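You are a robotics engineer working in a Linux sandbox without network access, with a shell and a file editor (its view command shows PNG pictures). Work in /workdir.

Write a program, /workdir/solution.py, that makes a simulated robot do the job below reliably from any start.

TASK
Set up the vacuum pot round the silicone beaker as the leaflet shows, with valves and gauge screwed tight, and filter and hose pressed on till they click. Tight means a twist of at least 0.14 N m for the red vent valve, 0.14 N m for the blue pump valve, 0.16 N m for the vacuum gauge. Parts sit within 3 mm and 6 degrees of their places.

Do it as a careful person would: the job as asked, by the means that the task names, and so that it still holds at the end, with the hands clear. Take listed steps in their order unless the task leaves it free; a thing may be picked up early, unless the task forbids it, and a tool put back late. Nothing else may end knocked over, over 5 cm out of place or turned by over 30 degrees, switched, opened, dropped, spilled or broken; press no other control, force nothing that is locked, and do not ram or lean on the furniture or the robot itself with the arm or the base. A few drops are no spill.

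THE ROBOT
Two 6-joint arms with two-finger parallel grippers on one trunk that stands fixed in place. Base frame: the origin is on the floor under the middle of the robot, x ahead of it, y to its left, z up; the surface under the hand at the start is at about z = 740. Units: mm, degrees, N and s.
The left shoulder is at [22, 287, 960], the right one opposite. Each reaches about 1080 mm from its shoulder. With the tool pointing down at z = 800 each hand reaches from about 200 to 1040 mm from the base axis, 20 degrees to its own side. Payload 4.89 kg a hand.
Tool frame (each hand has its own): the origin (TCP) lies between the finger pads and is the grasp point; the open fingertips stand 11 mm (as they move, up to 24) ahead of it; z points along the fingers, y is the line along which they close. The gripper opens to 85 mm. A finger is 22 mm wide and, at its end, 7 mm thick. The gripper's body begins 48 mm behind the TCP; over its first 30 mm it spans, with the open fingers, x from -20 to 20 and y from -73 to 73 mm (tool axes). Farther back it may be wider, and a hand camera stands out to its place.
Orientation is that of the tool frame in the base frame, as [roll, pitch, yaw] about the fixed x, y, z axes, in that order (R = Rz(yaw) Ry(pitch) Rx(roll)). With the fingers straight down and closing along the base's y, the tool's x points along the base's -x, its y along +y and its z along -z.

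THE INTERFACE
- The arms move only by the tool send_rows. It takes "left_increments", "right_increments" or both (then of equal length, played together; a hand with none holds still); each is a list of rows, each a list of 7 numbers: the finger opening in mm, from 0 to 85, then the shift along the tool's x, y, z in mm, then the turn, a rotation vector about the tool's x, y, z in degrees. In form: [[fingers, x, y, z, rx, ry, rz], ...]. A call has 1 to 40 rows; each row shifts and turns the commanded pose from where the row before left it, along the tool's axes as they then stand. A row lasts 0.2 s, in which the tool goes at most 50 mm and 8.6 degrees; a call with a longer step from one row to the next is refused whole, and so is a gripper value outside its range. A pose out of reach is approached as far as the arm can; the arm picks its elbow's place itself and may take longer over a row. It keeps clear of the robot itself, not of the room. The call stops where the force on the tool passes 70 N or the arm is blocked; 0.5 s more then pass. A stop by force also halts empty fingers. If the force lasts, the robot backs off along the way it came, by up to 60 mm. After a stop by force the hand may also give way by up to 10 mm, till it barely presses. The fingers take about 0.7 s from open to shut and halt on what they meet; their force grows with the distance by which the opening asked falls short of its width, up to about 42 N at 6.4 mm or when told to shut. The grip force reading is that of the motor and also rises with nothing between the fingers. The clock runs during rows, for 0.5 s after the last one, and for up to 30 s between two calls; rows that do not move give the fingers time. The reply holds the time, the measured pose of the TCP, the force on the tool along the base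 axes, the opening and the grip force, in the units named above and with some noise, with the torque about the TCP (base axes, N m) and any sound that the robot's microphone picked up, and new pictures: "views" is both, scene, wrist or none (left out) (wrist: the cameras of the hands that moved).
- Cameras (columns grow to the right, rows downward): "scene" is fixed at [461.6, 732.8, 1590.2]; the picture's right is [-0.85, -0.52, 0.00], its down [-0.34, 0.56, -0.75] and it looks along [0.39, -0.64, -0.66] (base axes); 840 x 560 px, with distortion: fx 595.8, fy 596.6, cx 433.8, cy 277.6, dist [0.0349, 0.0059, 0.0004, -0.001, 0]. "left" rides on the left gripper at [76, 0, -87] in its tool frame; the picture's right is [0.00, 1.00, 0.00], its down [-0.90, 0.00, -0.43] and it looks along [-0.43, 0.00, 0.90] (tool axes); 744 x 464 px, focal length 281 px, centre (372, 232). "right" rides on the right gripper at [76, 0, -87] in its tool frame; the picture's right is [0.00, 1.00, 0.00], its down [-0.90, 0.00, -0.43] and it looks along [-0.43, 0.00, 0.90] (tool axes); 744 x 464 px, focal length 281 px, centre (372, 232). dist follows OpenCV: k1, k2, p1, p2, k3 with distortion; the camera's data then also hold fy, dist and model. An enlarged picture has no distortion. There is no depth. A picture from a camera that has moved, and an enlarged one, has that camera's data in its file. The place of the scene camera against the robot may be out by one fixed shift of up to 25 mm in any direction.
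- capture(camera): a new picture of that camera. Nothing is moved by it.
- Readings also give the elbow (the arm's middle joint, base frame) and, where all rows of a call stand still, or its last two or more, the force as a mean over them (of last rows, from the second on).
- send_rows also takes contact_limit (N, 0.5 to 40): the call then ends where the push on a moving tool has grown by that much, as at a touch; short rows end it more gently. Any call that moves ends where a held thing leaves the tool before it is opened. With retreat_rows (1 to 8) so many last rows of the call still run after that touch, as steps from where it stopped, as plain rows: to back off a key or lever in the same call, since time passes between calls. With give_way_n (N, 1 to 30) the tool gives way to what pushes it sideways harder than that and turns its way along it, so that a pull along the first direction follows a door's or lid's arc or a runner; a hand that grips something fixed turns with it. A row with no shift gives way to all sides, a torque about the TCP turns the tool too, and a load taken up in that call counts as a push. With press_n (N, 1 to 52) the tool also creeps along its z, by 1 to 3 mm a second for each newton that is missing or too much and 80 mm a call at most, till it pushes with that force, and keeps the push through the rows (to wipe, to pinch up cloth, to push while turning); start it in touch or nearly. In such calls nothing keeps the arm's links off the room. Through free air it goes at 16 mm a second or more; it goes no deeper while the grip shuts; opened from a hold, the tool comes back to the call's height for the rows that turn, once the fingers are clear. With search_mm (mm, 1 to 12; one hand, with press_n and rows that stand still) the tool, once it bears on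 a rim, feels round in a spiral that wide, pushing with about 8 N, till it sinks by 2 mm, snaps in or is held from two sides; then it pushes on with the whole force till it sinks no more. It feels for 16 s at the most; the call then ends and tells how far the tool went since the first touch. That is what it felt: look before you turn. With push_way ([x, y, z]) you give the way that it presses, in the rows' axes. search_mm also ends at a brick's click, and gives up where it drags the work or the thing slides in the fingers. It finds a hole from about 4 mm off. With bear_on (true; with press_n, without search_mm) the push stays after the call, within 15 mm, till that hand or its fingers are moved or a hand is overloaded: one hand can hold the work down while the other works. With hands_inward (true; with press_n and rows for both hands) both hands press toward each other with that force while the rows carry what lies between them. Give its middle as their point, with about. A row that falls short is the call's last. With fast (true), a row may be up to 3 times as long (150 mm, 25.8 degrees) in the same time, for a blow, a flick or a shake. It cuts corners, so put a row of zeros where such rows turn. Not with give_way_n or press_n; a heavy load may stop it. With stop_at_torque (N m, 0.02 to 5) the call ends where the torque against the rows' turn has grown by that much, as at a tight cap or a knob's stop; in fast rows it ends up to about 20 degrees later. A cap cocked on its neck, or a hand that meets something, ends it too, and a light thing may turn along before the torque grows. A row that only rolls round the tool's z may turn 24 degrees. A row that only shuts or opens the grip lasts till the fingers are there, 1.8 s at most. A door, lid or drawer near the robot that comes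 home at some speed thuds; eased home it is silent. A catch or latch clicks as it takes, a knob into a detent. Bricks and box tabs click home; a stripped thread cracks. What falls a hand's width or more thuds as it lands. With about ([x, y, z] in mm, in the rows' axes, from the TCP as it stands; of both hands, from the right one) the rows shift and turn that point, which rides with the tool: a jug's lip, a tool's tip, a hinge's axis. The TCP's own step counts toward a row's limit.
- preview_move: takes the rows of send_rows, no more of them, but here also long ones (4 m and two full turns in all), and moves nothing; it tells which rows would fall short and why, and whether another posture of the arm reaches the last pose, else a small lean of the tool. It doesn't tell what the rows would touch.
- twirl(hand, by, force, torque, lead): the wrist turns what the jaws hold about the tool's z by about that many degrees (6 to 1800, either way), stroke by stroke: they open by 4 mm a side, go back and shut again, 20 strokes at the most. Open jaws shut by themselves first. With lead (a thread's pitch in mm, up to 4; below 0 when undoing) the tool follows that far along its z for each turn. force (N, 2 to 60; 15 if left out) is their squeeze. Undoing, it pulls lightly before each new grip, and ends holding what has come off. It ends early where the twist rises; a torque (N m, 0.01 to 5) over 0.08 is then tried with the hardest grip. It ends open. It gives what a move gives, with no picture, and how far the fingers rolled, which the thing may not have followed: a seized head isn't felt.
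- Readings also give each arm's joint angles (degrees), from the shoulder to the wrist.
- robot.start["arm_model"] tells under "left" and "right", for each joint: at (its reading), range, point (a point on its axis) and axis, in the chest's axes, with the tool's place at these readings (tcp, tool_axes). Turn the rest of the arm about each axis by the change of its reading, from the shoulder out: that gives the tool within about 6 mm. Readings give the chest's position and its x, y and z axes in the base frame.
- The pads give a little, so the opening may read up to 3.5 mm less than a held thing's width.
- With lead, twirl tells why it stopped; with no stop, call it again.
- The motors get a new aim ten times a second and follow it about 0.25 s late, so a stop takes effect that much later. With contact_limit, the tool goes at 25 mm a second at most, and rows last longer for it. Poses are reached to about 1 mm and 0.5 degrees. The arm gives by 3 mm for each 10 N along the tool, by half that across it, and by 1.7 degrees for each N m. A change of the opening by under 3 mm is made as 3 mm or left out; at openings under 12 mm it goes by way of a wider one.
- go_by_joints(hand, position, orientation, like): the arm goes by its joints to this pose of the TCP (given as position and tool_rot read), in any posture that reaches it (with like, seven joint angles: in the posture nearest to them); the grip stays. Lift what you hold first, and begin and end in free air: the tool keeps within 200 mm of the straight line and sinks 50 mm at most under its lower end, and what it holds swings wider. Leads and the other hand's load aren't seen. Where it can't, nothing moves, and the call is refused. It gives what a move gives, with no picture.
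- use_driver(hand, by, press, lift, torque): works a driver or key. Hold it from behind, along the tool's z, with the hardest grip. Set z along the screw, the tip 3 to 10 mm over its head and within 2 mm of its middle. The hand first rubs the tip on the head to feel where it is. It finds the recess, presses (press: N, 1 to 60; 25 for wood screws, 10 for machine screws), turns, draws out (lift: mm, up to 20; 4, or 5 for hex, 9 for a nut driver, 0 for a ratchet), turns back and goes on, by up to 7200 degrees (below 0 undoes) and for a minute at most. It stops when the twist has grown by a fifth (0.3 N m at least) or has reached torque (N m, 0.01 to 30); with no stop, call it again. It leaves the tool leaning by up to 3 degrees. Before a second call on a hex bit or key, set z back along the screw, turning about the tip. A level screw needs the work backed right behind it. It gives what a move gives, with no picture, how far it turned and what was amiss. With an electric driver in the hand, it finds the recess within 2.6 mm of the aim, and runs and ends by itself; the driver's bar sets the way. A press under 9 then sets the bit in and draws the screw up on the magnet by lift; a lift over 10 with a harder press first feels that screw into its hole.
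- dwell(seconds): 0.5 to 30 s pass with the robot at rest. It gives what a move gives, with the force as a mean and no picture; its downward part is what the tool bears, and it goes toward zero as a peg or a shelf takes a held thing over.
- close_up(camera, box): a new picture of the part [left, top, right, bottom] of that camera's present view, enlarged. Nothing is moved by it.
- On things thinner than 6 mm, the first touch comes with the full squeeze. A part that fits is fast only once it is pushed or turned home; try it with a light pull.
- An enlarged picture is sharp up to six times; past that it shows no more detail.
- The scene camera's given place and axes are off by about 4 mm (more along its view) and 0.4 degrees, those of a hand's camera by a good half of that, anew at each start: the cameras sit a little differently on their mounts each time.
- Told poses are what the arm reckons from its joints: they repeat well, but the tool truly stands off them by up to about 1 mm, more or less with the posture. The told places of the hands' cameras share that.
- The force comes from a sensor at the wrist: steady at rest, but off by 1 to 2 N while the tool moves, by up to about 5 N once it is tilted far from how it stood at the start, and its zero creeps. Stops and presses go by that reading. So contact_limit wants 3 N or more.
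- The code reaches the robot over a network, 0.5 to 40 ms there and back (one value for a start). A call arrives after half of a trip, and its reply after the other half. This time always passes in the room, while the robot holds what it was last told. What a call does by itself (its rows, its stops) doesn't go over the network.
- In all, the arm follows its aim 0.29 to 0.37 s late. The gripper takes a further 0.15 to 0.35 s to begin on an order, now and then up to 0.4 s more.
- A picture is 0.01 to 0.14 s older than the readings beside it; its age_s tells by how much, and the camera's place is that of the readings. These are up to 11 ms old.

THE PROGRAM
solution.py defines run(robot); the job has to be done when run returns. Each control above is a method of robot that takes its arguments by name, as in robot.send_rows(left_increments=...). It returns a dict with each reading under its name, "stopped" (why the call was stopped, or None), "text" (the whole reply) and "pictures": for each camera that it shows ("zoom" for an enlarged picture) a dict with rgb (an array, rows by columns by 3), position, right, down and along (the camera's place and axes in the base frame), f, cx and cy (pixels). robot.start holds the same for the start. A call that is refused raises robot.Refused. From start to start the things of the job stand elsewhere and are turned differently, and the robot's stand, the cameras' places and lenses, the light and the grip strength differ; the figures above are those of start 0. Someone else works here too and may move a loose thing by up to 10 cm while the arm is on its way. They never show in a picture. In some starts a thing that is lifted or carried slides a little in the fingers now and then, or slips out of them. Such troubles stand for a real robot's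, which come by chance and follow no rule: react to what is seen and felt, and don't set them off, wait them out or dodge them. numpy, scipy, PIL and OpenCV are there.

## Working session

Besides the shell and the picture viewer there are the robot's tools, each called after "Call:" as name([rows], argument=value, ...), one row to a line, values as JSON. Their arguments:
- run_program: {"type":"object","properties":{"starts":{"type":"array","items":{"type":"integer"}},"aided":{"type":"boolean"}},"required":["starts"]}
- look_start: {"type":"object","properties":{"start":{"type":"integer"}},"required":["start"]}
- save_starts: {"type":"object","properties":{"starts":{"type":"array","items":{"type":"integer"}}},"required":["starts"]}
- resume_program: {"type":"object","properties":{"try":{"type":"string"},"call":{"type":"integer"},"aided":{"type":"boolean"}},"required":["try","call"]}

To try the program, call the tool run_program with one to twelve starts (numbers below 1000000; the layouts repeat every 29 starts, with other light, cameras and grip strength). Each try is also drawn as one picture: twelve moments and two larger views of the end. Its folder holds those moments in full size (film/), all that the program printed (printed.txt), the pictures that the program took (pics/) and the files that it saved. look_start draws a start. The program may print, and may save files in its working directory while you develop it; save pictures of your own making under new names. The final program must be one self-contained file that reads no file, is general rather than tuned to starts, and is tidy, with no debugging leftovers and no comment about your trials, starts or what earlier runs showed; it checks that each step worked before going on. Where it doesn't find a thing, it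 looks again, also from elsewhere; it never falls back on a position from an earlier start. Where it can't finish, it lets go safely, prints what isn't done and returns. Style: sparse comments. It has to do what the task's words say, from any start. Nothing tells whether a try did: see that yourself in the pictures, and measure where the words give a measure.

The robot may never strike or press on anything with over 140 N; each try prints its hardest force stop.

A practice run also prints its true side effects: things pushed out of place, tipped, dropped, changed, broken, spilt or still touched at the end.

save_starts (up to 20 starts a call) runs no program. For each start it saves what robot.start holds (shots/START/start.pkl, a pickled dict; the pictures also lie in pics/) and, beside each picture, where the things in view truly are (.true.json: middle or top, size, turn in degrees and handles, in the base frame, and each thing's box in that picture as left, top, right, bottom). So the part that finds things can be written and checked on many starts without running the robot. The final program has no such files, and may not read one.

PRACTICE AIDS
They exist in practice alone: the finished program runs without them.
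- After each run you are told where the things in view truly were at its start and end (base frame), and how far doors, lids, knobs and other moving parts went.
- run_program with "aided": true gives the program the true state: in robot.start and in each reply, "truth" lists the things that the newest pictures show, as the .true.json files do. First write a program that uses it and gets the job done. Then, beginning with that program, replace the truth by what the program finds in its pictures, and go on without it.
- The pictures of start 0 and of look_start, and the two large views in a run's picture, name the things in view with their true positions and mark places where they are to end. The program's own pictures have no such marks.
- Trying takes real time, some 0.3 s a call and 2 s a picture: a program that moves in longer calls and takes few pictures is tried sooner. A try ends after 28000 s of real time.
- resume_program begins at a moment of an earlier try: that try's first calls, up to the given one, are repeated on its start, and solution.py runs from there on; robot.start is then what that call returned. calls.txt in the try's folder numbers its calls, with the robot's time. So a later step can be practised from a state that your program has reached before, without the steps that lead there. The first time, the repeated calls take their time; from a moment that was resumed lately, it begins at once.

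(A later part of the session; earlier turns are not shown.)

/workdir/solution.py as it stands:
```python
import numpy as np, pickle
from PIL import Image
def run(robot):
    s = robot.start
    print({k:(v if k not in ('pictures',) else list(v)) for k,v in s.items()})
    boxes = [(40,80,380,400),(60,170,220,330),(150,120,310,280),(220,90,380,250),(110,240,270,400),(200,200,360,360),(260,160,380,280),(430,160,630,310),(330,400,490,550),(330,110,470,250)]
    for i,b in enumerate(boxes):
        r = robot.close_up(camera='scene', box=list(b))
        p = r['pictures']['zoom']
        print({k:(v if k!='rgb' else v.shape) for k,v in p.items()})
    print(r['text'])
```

View /workdir/v/m0.png

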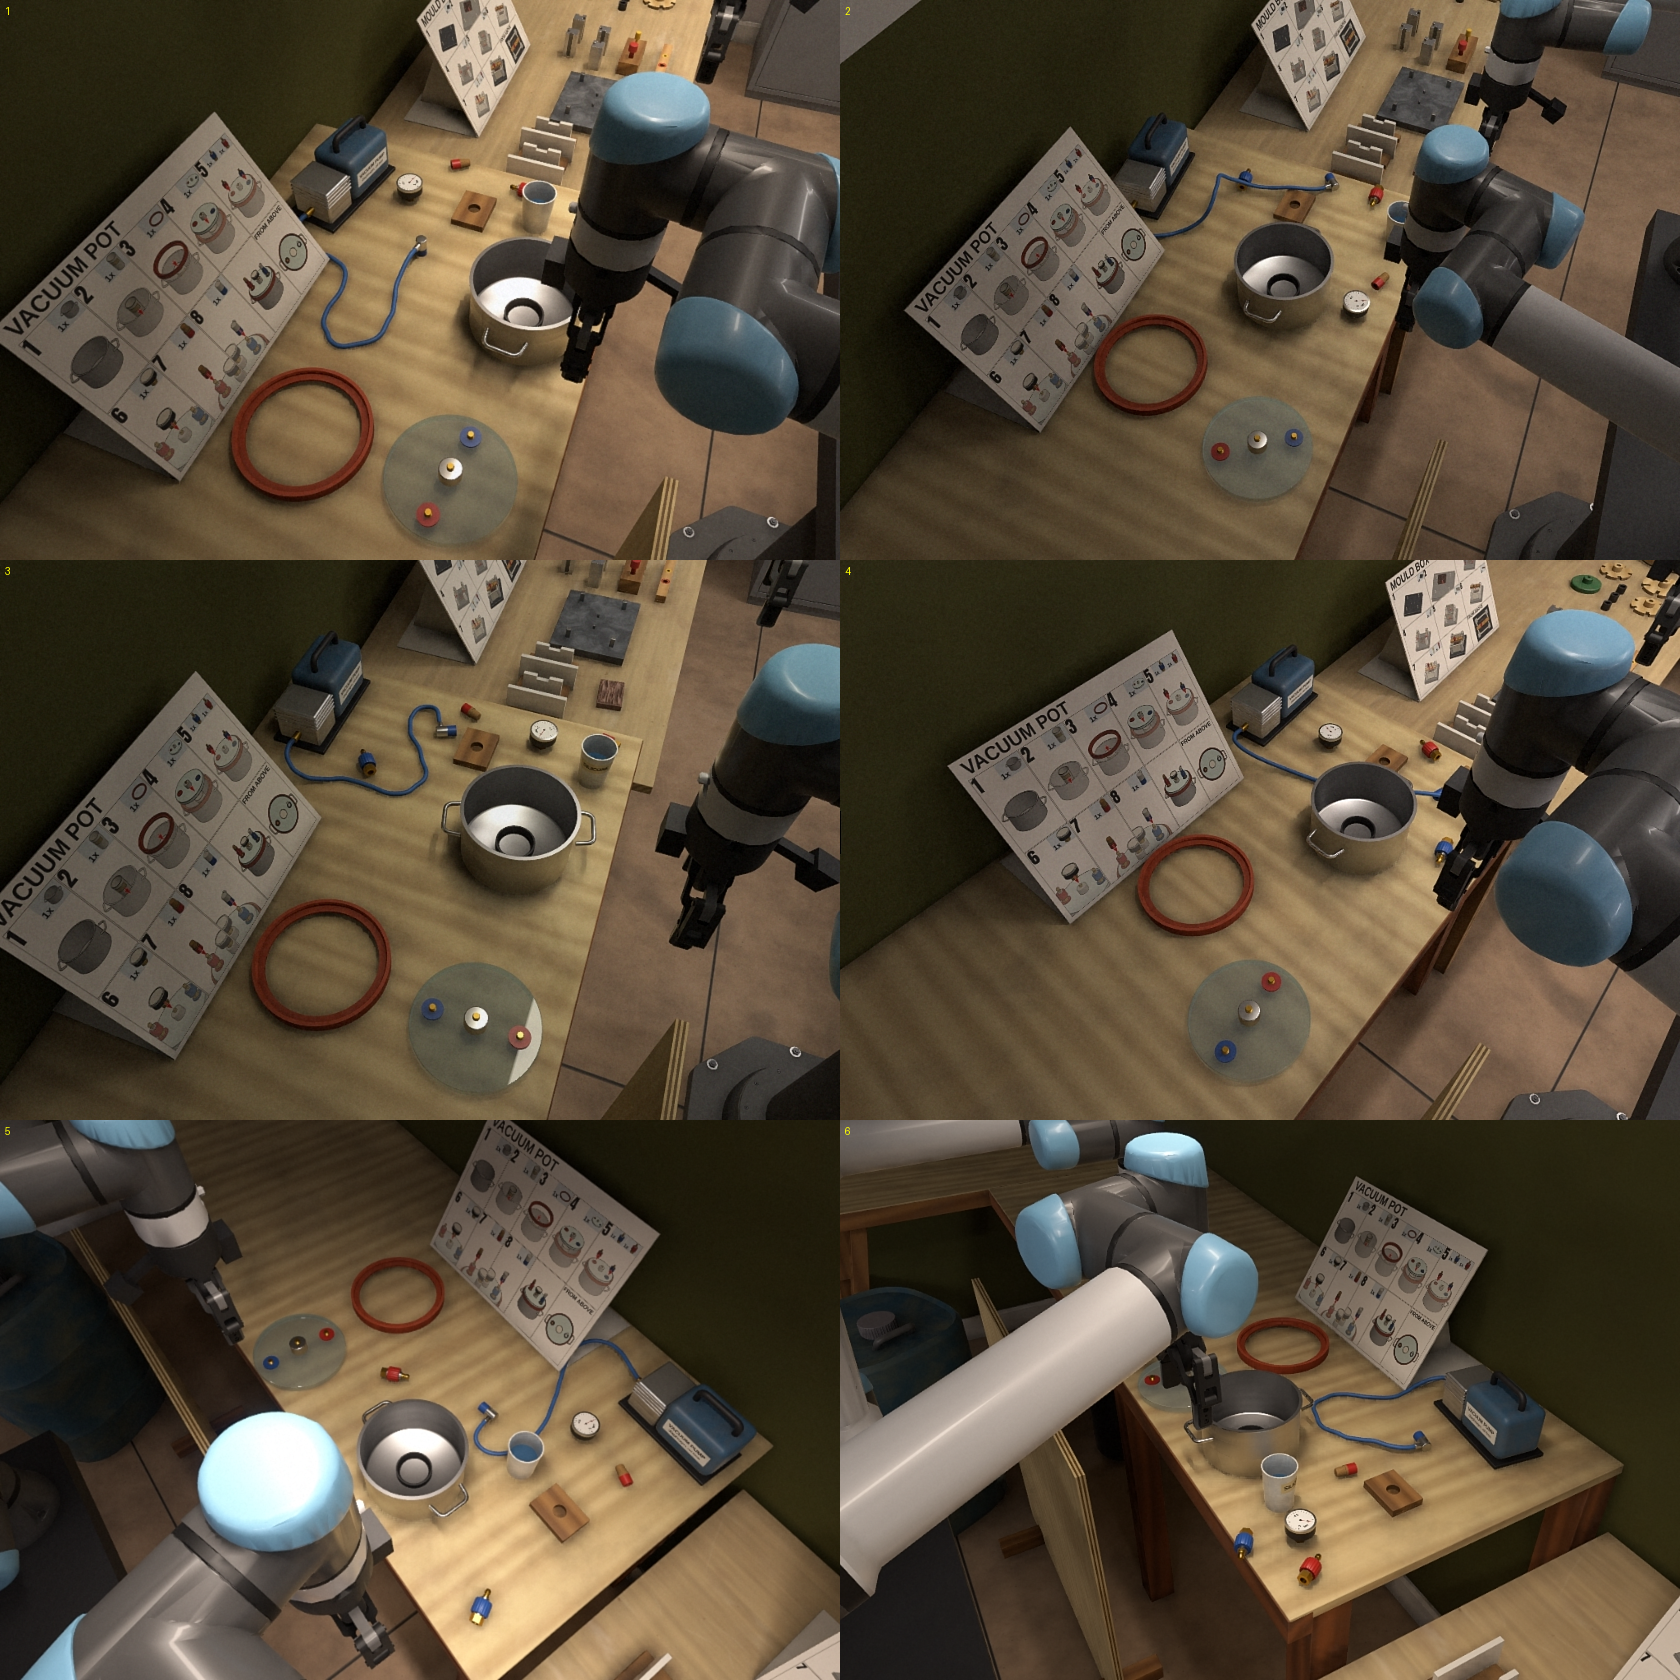

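View /workdir/v/m1.png

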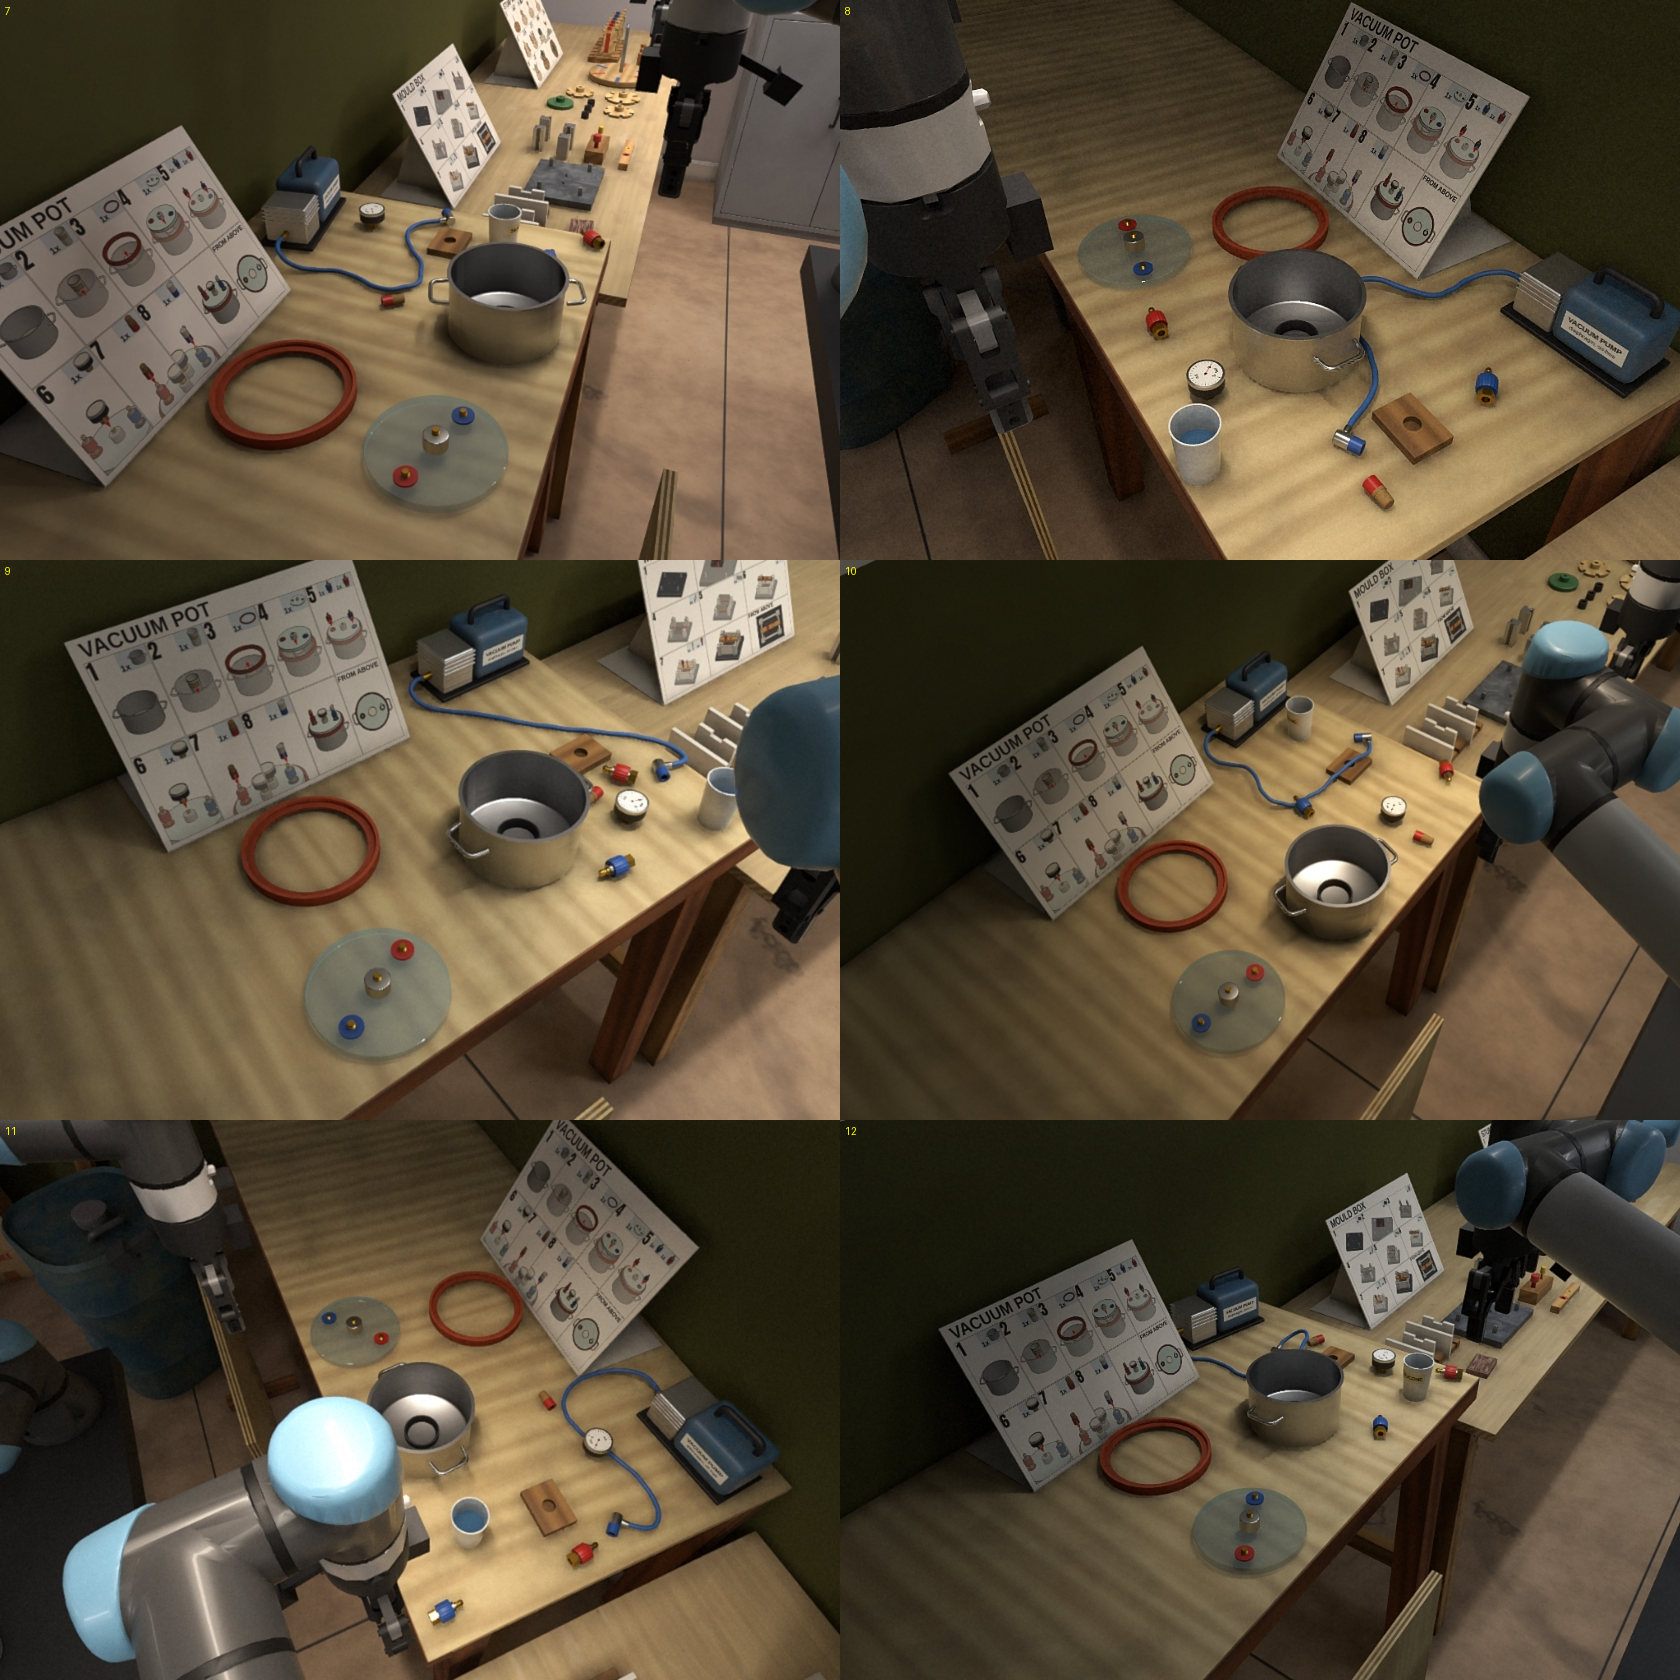

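View /workdir/v/m2.png

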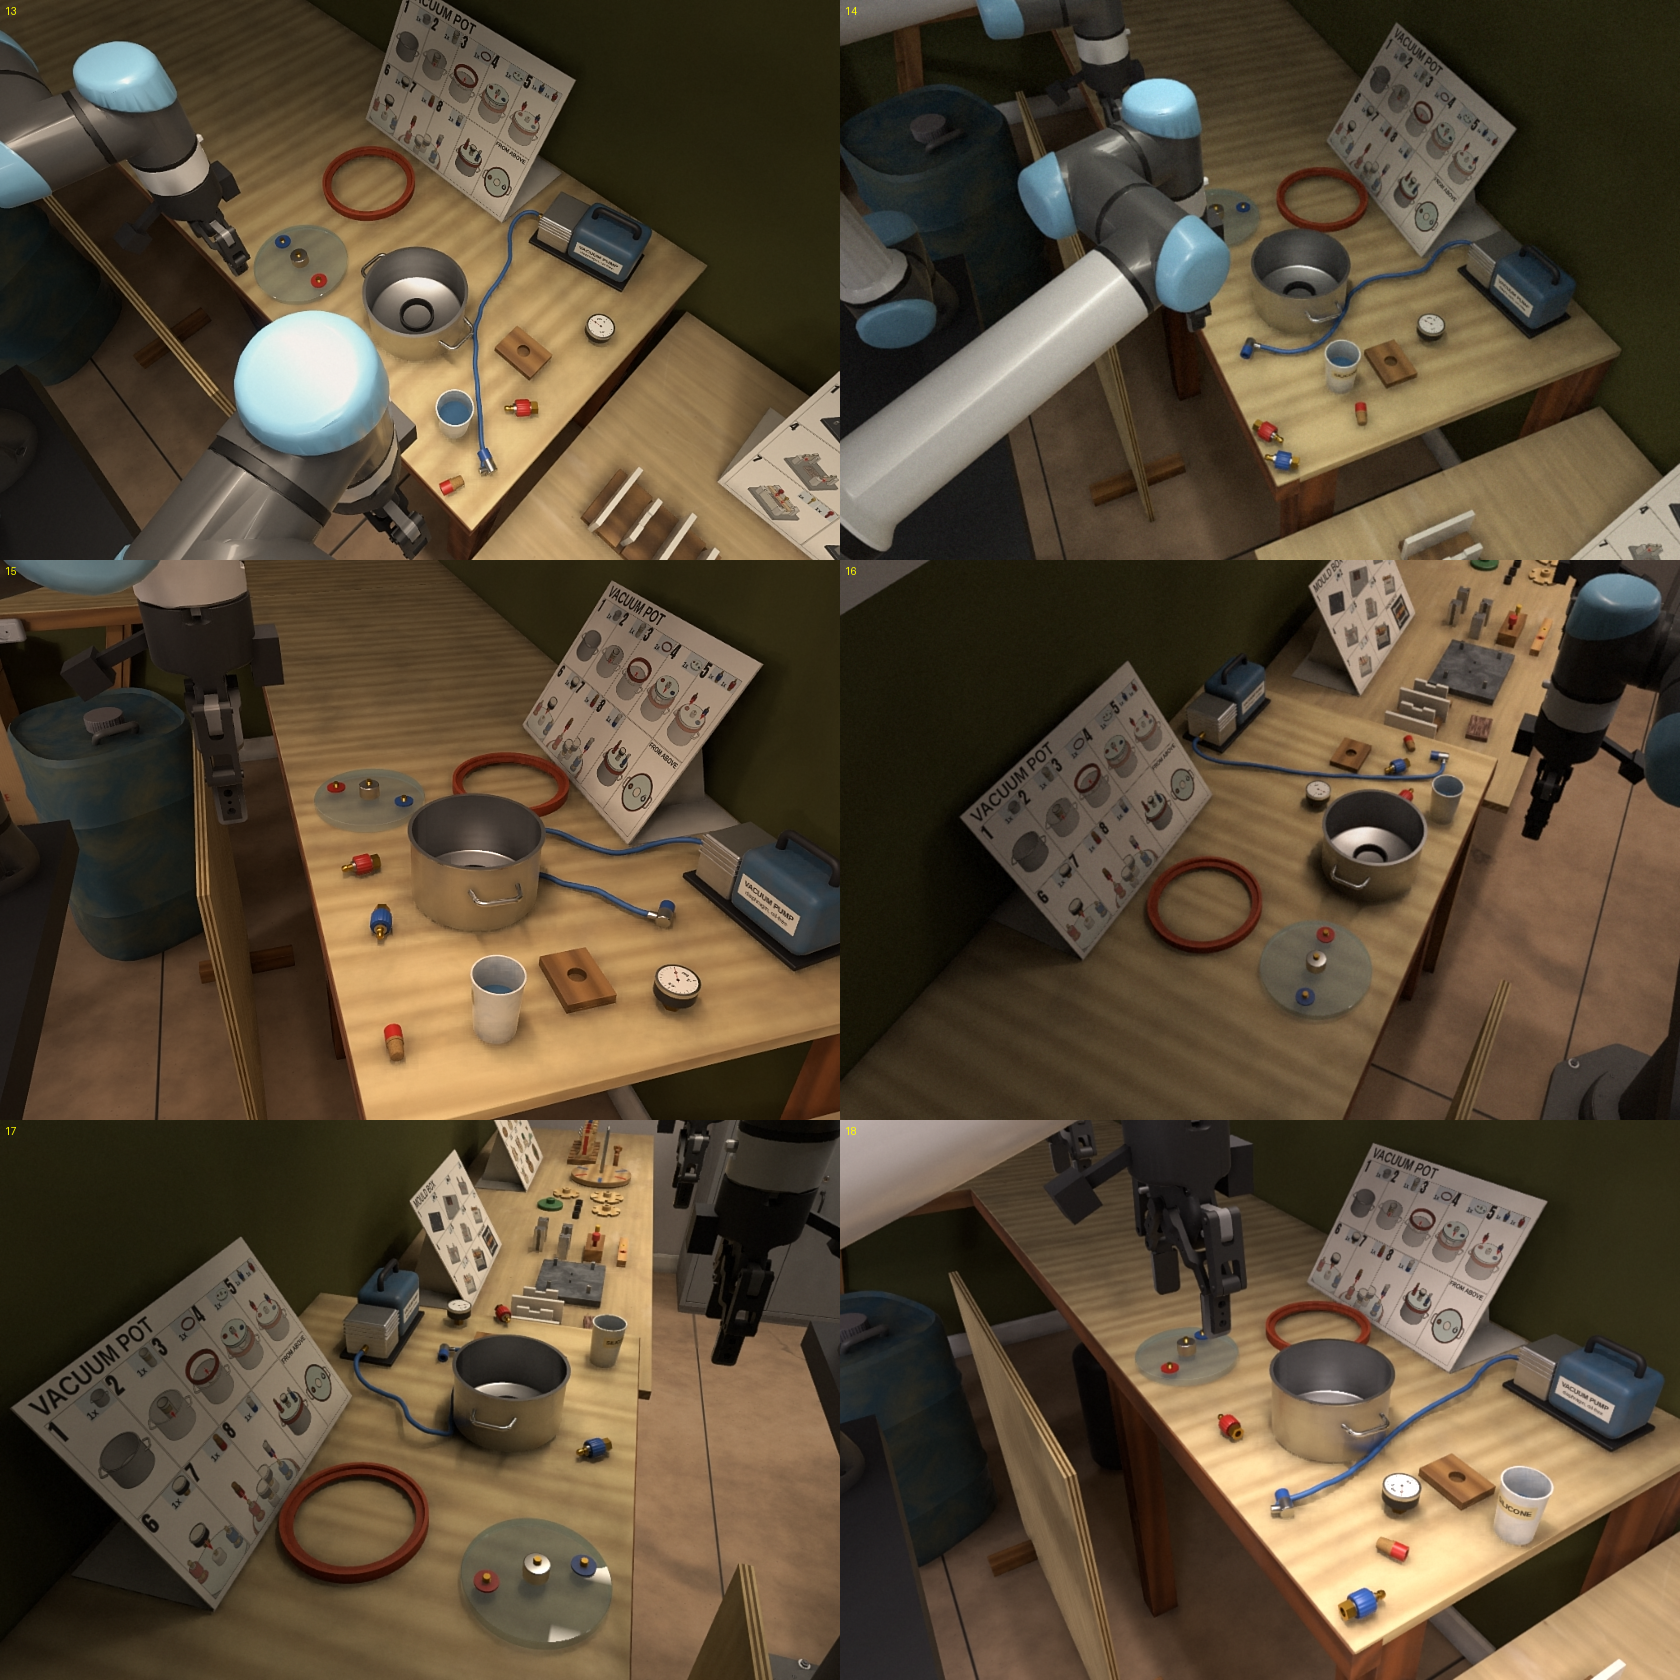

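View /workdir/v/m3.png

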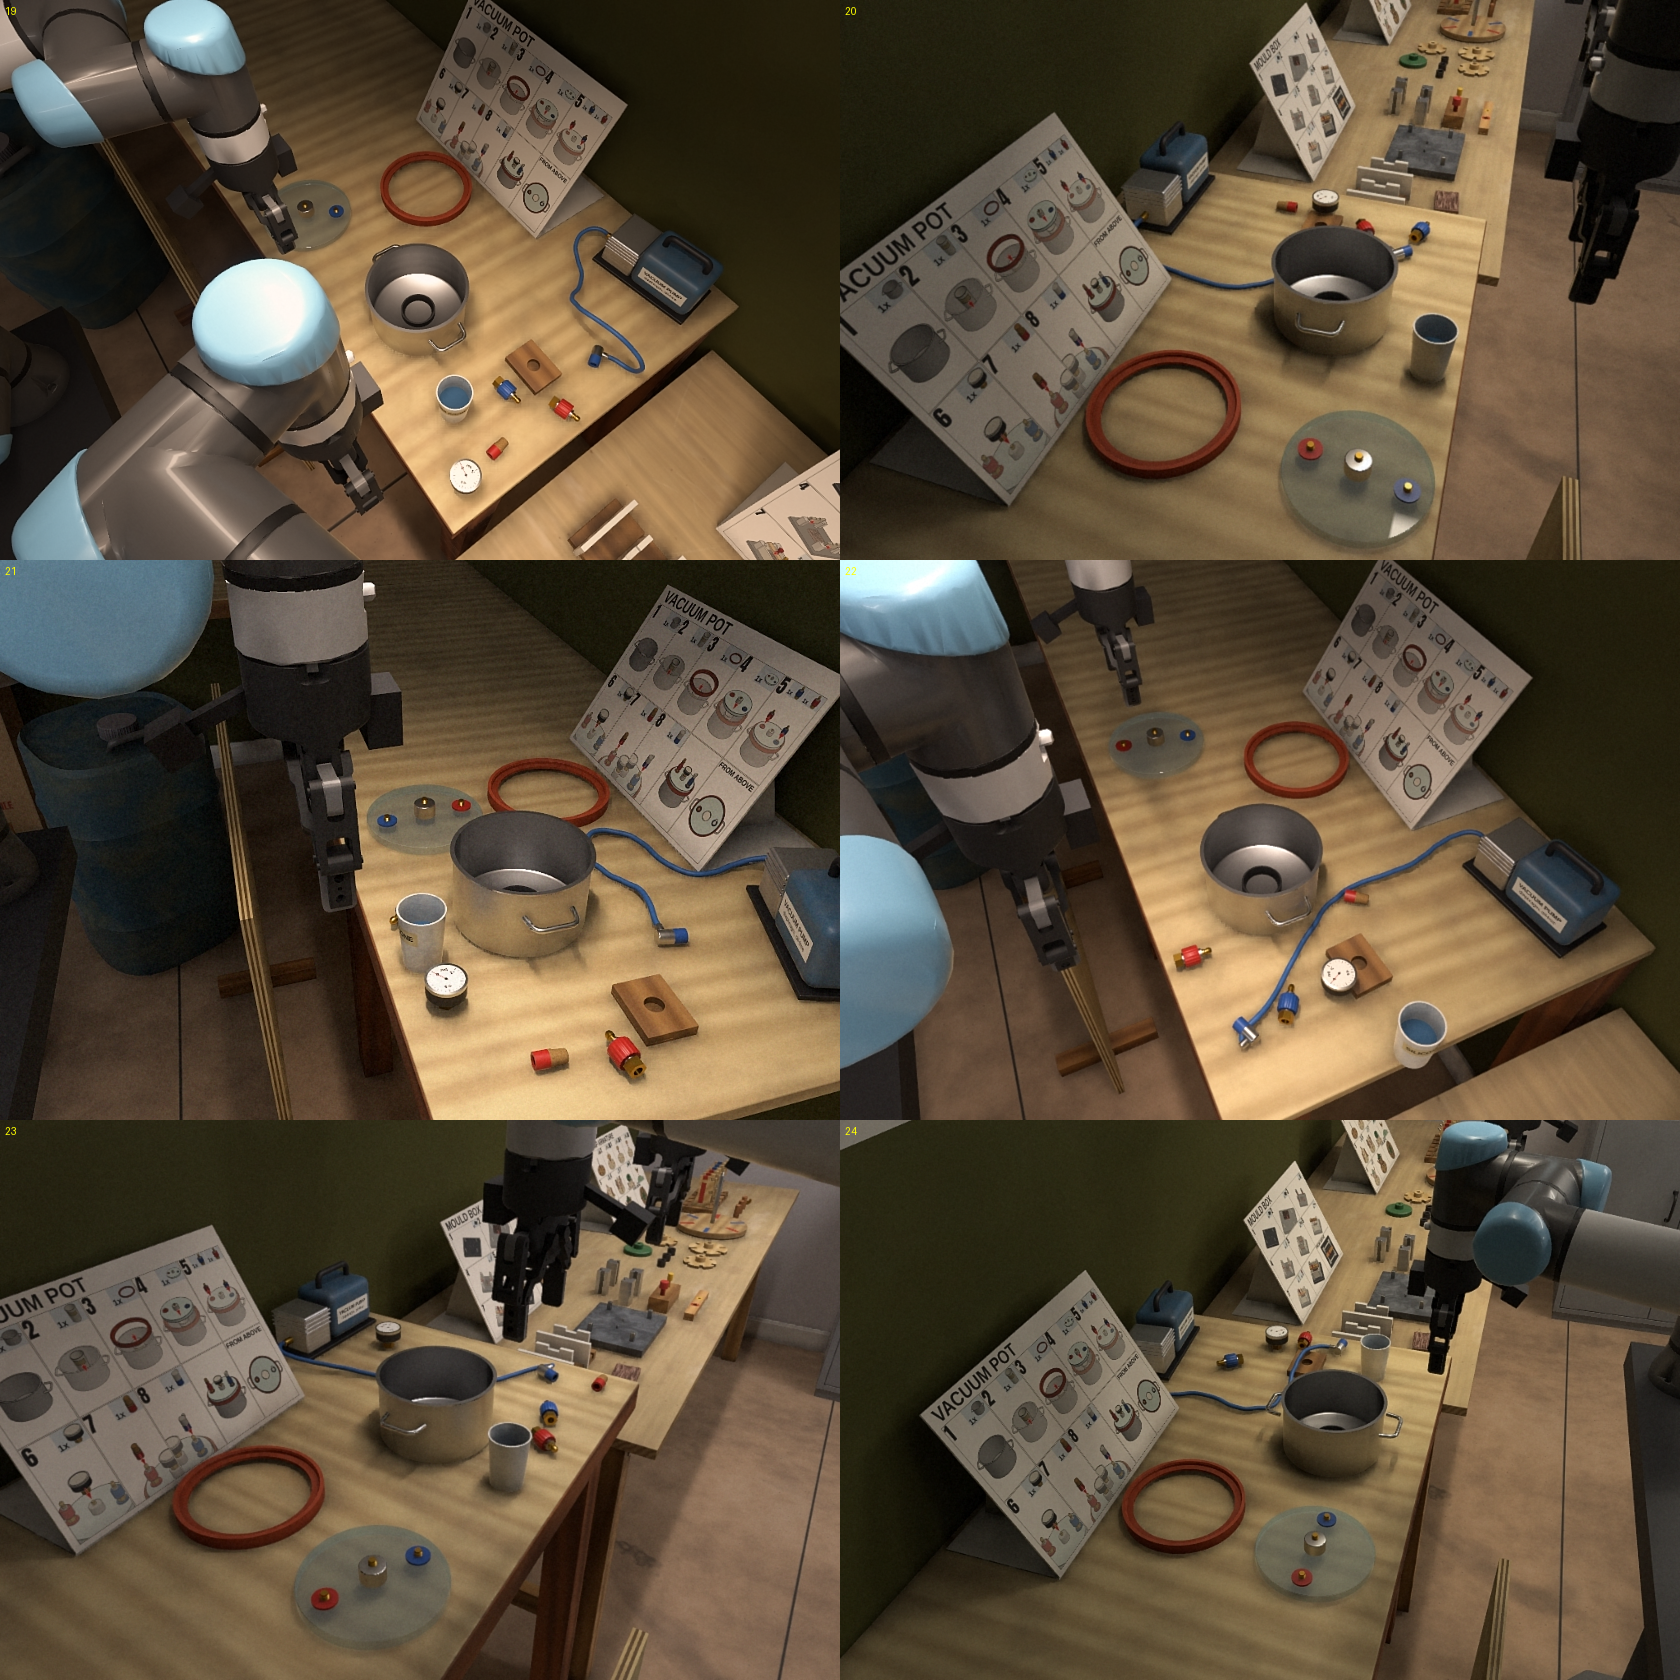

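```bash
mkdir -p /workdir/dev; cd /workdir/dev; cat > base0.py <<'E'
import numpy as np, pickle, time
from scipy.spatial.transform import Rotation as Rot
np.set_printoptions(precision=2, suppress=True, linewidth=160)
def rv(v): return Rot.from_rotvec(np.radians(np.asarray(v,float))).as_matrix()
def pose(R,p):
    T=np.eye(4); T[:3,:3]=R; T[:3,3]=p; return T
DOWN=np.diag([-1.,1,-1])
def down(yaw=0,tilt=0): return rv([0,0,yaw])@DOWN@rv([0,tilt,0])
class Arm:
    def __init__(s,robot,name):
        s.robot=robot; s.n=name; s.r=robot.start; s.w=85.
        s.w=min(85.,s.r[name+'_gripper_width'])
    @property
    def T(s): return pose(Rot.from_euler('xyz',s.r[s.n+'_tool_rot'],degrees=True).as_matrix(),s.r[s.n+'_position'])
    def rows(s,A,B,step=40,turn=8):
        d=np.linalg.norm(B[:3,3]-A[:3,3]); v=Rot.from_matrix(A[:3,:3].T@B[:3,:3]).as_rotvec(degrees=True)
        n=int(max(1,np.ceil(d/step),np.ceil(np.linalg.norm(v)/turn)))
        out=[]
        for i in range(n):
            R=A[:3,:3]@rv(v*i/n)
            out.append([s.w,*(R.T@(B[:3,3]-A[:3,3])/n),*(v/n)])
        return [[float(x) for x in r] for r in out]
    def send(s,rows,**k):
        for i in range(0,len(rows),40):
            s.r=s.robot.send_rows(**{s.n+'_increments':rows[i:i+40]},**k)
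        return s.r
    def go(s,R,p,step=40,turn=8,**k):
        B=pose(R,p); s.send(s.rows(s.T,B,step,turn),**k)
        e=s.T[:3,3]-B[:3,3]
        print(s.n,'go',np.array(p,float),'err',e,np.round(Rot.from_matrix(R.T@s.T[:3,:3]).magnitude()*57.3,2),'F',s.r[s.n+'_wrist_force'],'Tq',s.r[s.n+'_wrist_torque'],'w',s.r[s.n+'_gripper_width'],s.r[s.n+'_grasp_force'],s.r['stopped'],'t',s.r['clock'],extra(s.r))
        return s.r
    def grip(s,w,n=1):
        s.w=w; s.send([[w,0,0,0,0,0,0]]*n)
        print(s.n,'grip',w,'->',s.r[s.n+'_gripper_width'],s.r[s.n+'_grasp_force'],'p',s.T[:3,3],'F',s.r[s.n+'_wrist_force'],s.r['stopped'],'t',s.r['clock'],extra(s.r))
    def shot(s): 
        s.pic=s.robot.capture(camera=s.n); return s.pic['pictures'][s.n]
    def zoom(s,P,half,cam=None):
        c=s.pic['pictures'][s.n]
        u,v=project(c,P); z=(np.array(P)-c['position'])@c['along']; h=half*c['f']/z
        b=[max(0,u-h*1.6),max(0,v-h),min(744,u+h*1.6),min(464,v+h)]
        return s.robot.close_up(camera=s.n,box=[int(x) for x in b])['pictures']['zoom']
def extra(r):
    return [l for l in r['text'].split('\n') if not l.startswith(('left_','right_','clock','chest'))]
def project(c,P):
    d=np.asarray(P,float)-c['position']; z=d@c['along']
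    return c['cx']+c['f']*(d@c['right'])/z, c['cy']+c['f']*(d@c['down'])/z
def truth(r): return {t['name']:t for t in r.get('truth',[])}
E
cat > e1.py <<'E'
def run(robot):
    L=Arm(robot,'left'); R=Arm(robot,'right'); th=truth(robot.start)
    def view(A,name,half,h,yaw=0,tilt=0,dx=0):
        c=np.array(th[name]['centre']); Rm=down(yaw,tilt)
        cam=np.array([76,0,-87.]); al=np.array([-.43,0,.903])
        ray=Rm@(rv([0,dx,0])@al)
        p=c-ray*h-Rm@cam
        A.go(Rm,p); A.shot(); z=A.zoom(c,half); print(name,z['rgb'].shape,z['f'])
    view(L,'acrylic lid',60,260,dx=25)
    view(L,'acrylic lid',60,260,dx=-10)
    view(L,'rubber gasket',110,290,dx=0)
    view(L,'vacuum pot',125,320,dx=25)
    view(L,'silicone beaker',60,260,dx=0)
    L.go(down(),[500,400,1200])
    R.go(down(),[620,-100,1150])
    view(R,'blue pump valve',35,220,dx=25)
    view(R,'air filter',35,220,dx=25)
    view(R,'blue hose coupler',35,220,dx=25)
    view(R,'vacuum gauge',35,220,dx=25)
    view(R,'red vent valve',35,220,dx=25)
    view(R,'gauge block',50,220,dx=25)
    print(R.r['text']); print(R.pic.keys())
E
cat base0.py e1.py > ../solution.py
```

```text
(no output)
```

Call:
run_program(starts=[0], aided=true)

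```text
start 0: the program ran to its end; ended at 23 s after 35 calls; force stops 0; side effects: none; picture: runs/004_start0/film.png
truly, at the start (base frame, mm): vacuum pot middle [787.0, 30.0, 929.0], turned -92.0 degrees; silicone beaker middle [633.0, 115.0, 918.0], turned 71.0 degrees; rubber gasket middle [940.0, 270.0, 887.0], turned -90.0 degrees; acrylic lid middle [712.0, 385.0, 899.0], turned -22.0 degrees; red vent valve middle [940.0, -144.0, 891.0], turned 129.0 degrees; blue pump valve middle [616.0, -77.0, 891.0], turned -62.0 degrees; vacuum gauge middle [893.0, -247.0, 897.0], turned 138.0 degrees; air filter middle [719.0, -233.0, 887.0], turned 106.0 degrees; blue hose coupler middle [766.0, -227.0, 886.0], turned 166.0 degrees; gauge block middle [855.0, -170.0, 885.0], turned -90.0 degrees
truly, at the end (base frame, mm): vacuum pot middle [787.0, 30.0, 929.0], turned -92.0 degrees; silicone beaker middle [633.0, 115.0, 918.0], turned 71.0 degrees; rubber gasket middle [940.0, 270.0, 887.0], turned -90.0 degrees; acrylic lid middle [712.0, 385.0, 899.0], turned -22.0 degrees; red vent valve middle [940.0, -144.0, 891.0], turned 129.0 degrees; blue pump valve middle [616.0, -77.0, 891.0], turned -62.0 degrees; vacuum gauge middle [893.0, -247.0, 897.0], turned 138.0 degrees; air filter middle [719.0, -233.0, 887.0], turned 106.0 degrees; blue hose coupler middle [766.0, -227.0, 886.0], turned 166.0 degrees; gauge block middle [855.0, -170.0, 885.0], turned -90.0 degrees; blue vacuum hose middle [910.0, -70.0, 887.0]; vacuum pump middle [1100.0, -124.0, 944.0], turned -87.0 degrees; long mould wall middle [806.0, -430.0, 777.0], turned 0.0 degrees; notched mould wall middle [806.0, -480.0, 777.0], turned 0.0 degrees; long mould wall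 middle [806.0, -530.0, 777.0], turned 0.0 degrees; wall rack middle [806.0, -505.0, 750.0], turned -90.0 degrees
e t 18.4 ["right joints allow a turn about the tool's z of: [170.0, -180.0]"]
air filter (464, 744, 3) 1316.5
right go [ 840.22 -227.   1019.03] err [-0.32  0.4  -0.23] 0.1 F [-0.5, 0.0, -0.1] Tq [-0.01, -0.07, -0.01] w 85.1 0.0 None t 19.5 ["right joints allow a turn about the tool's z of: [170.0, -180.0]"]
blue hose coupler (464, 744, 3) 1322.7
right go [ 967.22 -247.   1030.03] err [-56.62   8.9   -4.83] 0.5 F [0.5, -0.1, -0.9] Tq [0.03, 0.06, 0.0] w 85.1 0.1 None t 20.9 ['right hand out of reach, approached as far as the arm can: row 3 (row 3: joint 3 at its end (1 is at the shoulder); short by 25.0 mm and 0.0 degrees)', "right joints allow a turn about the tool's z of: [170.0, -170.0]"]
vacuum gauge (464, 744, 3) 1448.2
right go [1014.22 -144.   1024.03] err [-102.52  -92.5     1.17] 0.73 F [0.0, -0.6, -0.7] Tq [0.09, 0.01, 0.02] w 85.1 0.1 None t 21.8 ['right hand out of reach, approached as far as the arm can: row 1 (row 1: joint 3 at its end (1 is at the shoulder); short by 33.0 mm and 0.0 degrees)', "right joints allow a turn about the tool's z of: [170.0, -170.0]"]
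red vent valve (464, 744, 3) 1620.0
right go [ 929.22 -170.   1018.03] err [-17.62 -61.5    5.57] 0.92 F [-0.3, 0.3, 0.3] Tq [-0.03, -0.06, 0.0] w 85.1 0.0 None t 22.8 ['right hand out of reach, approached as far as the arm can: row 1 (row 1: joint 3 at its end (1 is at the shoulder); short by 29.0 mm and 1.0 degrees)', "right joints allow a turn about the tool's z of: [170.0, -170.0]"]
gauge block (464, 744, 3) 976.6
clock: 22.8
left_position: [500.8, 399.8, 1200.4]
left_tool_rot: [-179.9, -0.2, 180.0]
left_wrist_force: [-0.3, -0.3, -0.1]
left_wrist_torque: [0.05, -0.06, 0.0]
left_gripper_width: 85.1
left_grasp_force: 0.0
left_joint angles: [-15.1, -8.9, 0.0, 89.6, 80.5, 89.9, -15.1]
left_elbow: [-1.1, 396.0, 1380.1]
right_position: [911.6, -231.5, 1023.6]
right_tool_rot: [179.8, 0.9, -180.0]
right_wrist_force: [-0.3, 0.3, 0.3]
right_wrist_torque: [-0.03, -0.06, 0.0]
right_gripper_width: 85.1
right_grasp_force: 0.0
right_joint angles: [3.6, 66.7, 0.0, 2.9, 70.5, 89.8, 3.6]
right_elbow: [449.3, -388.4, 1128.1]
right hand out of reach, approached as far as the arm can: row 1 (row 1: joint 3 at its end (1 is at the shoulder); short by 29.0 mm and 1.0 degrees)
right joints allow a turn about the tool's z of: [170.0, -170.0]
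chest position: [0.1, -0.1, 960.0]
chest axes: [[1.0, 0.0, -0.0001], [0.0, 1.0, 0.0], [0.0001, 0.0, 1.0]]
dict_keys(['stopped', 'text', 'taken', 'truth', 'pictures'])
```

```bash
cd /workdir; cat runs/002*/printed.txt; ls runs/002*/pics | grep png; head -20 runs/002*/calls.txt | cut -c1-300
```

```text
cat: 'runs/002*/printed.txt': No such file or directory
ls: cannot access 'runs/002*/pics': No such file or directory
head: cannot open 'runs/002*/calls.txt' for reading: No such file or directory
```

```bash
cd /workdir; head -c 2500 runs/004*/printed.txt; ls runs/004*/pics | grep png | tr '\n' ' '; head -5 runs/004*/calls.txt | cut -c1-300
cat > dev/mont.py <<'E'
import sys
from PIL import Image, ImageDraw
# usage: mont.py out cols scale files...
out,cols,sc=sys.argv[1],int(sys.argv[2]),float(sys.argv[3]); fs=sys.argv[4:]
ims=[Image.open(f).convert('RGB') for f in fs]
w=int(max(i.width for i in ims)*sc); h=int(max(i.height for i in ims)*sc)
M=Image.new('RGB',(w*cols,h*((len(ims)+cols-1)//cols)))
for k,(i,f) in enumerate(zip(ims,fs)):
    i=i.resize((int(i.width*sc),int(i.height*sc)),Image.LANCZOS); ImageDraw.Draw(i).text((3,3),f.split('/')[-1],fill='yellow')
    M.paste(i,((k%cols)*w,(k//cols)*h))
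M.save(out)
E
python3 dev/mont.py v/a.png 2 1 $(ls runs/004*/pics/*zoom.png | head -6); python3 dev/mont.py v/b.png 2 1 $(ls runs/004*/pics/*zoom.png | tail -5) $(ls runs/004*/pics/*right.png | sed -n 3p)
```

```text
left go [ 785.9   385.   1072.03] err [ 0.8  -0.5  -0.13] 0.14 F [-0.5, -0.7, 0.0] Tq [0.12, -0.11, 0.01] w 85.1 0.0 None t 3.0 ["left joints allow a turn about the tool's z of: [160.0, -180.0]"]
acrylic lid (464, 744, 3) 911.4
left go [ 637.13  385.   1023.8 ] err [-0.93  0.2  -1.  ] 0.1 F [-0.9, 0.4, -0.6] Tq [-0.06, -0.13, 0.03] w 85.1 0.0 None t 4.5 ["left joints allow a turn about the tool's z of: [160.0, -180.0]"]
acrylic lid (464, 744, 3) 994.9
left go [ 891.3   270.   1061.87] err [-0.2  -0.7   0.13] 0.1 F [-0.8, -0.3, 0.4] Tq [0.03, -0.11, 0.0] w 85.1 0.0 None t 6.8 ["left joints allow a turn about the tool's z of: [170.0, -170.0]"]
rubber gasket (464, 744, 3) 614.7
left go [ 860.41   30.   1162.04] err [ 25.39 205.5  -86.44] 0.2 F [0.1, -0.1, 0.0] Tq [0.02, 0.01, 0.02] w 85.1 0.1 None t 8.2 ['left hand out of reach, approached as far as the arm can: row 2 (row 2: joint 3 at its end (1 is at the shoulder); short by 38.0 mm and 0.0 degrees)', "left joints allow a turn about the tool's z of: [170.0, -170.0]"]
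vacuum pot (464, 744, 3) 552.3
left go [ 597.2   115.   1065.78] err [-0.6   0.1  -0.38] 0.41 F [-0.2, 0.4, -0.3] Tq [-0.03, -0.02, 0.03] w 85.1 0.0 None t 10.7 ["left joints allow a turn about the tool's z of: [190.0, -150.0]"]
silicone beaker (464, 744, 3) 1010.3
left go [ 500.  400. 1200.] err [0.3 0.3 0.6] 0.32 F [-0.6, -0.3, 0.0] Tq [0.06, -0.08, 0.0] w 85.1 0.1 None t 13.3 ["left joints allow a turn about the tool's z of: [160.0, -190.0]"]
right go [ 620. -100. 1150.] err [ 0.2  0.7 -0.1] 0.1 F [0.7, 0.2, 0.1] Tq [-0.04, 0.07, 0.01] w 85.1 0.1 None t 15.1 ["right joints allow a turn about the tool's z of: [150.0, -190.0]"]
right go [ 690.22  -77.   1024.03] err [ 0.18 -0.2  -0.33] 0.1 F [0.7, 0.2, -0.2] Tq [-0.03, 0.09, 0.01] w 85.1 0.1 None t 16.6 ["right joints allow a turn about the tool's z of: [150.0, -190.0]"]
blue pump valve (464, 744, 3) 1329.9
right go [ 793.22 -233.   1020.03] err [-0.02 -0.6  -0.13] 0.14 F [-0.1, -0.3, -0.2] Tq [0.03, -0.02, 0.01] w 85.1 0.0 None t 18.4 ["right joints allow a turn about the tool's z of: [170.0, -180.0]"]
air filter (464, 744, 3) 1316.5
right go [ 840.22 -227.   1019.03] err [-0.32  0.4  -0.23] 0.1 F [-0.5, 0.0, -0.1] Tq [-0.01, -0.07, -0.01] w 85.1 0.0 None t 19.5 ["right joints allow a turn about the tool's z of: [170.0, -180.0]"]
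blue hose coupler (464, 744, 3) 1322.7
right go [ 967.22 -247.   1030.03] err [-56.62   8.9   -4.83] 0.5 F [0.5, -0.1, -0.9] Tq [0.03, 0.06, 0.0] w 85.1 0.1 None t 2000_left.png 000_right.png 000_scene.png 002_left.png 003_zoom.png 005_left.png 006_zoom.png 009_left.png 010_zoom.png 012_left.png 013_zoom.png 015_left.png 016_zoom.png 021_right.png 022_zoom.png 025_right.png 026_zoom.png 028_right.png 029_zoom.png 031_right.png 032_zoom.png 034_right.png 035_zoom.png 037_right.png 038_zoom.png 1 3.0 s send_rows
2 3.0 s capture
3 3.0 s close_up
4 4.5 s send_rows
5 4.5 s capture
```

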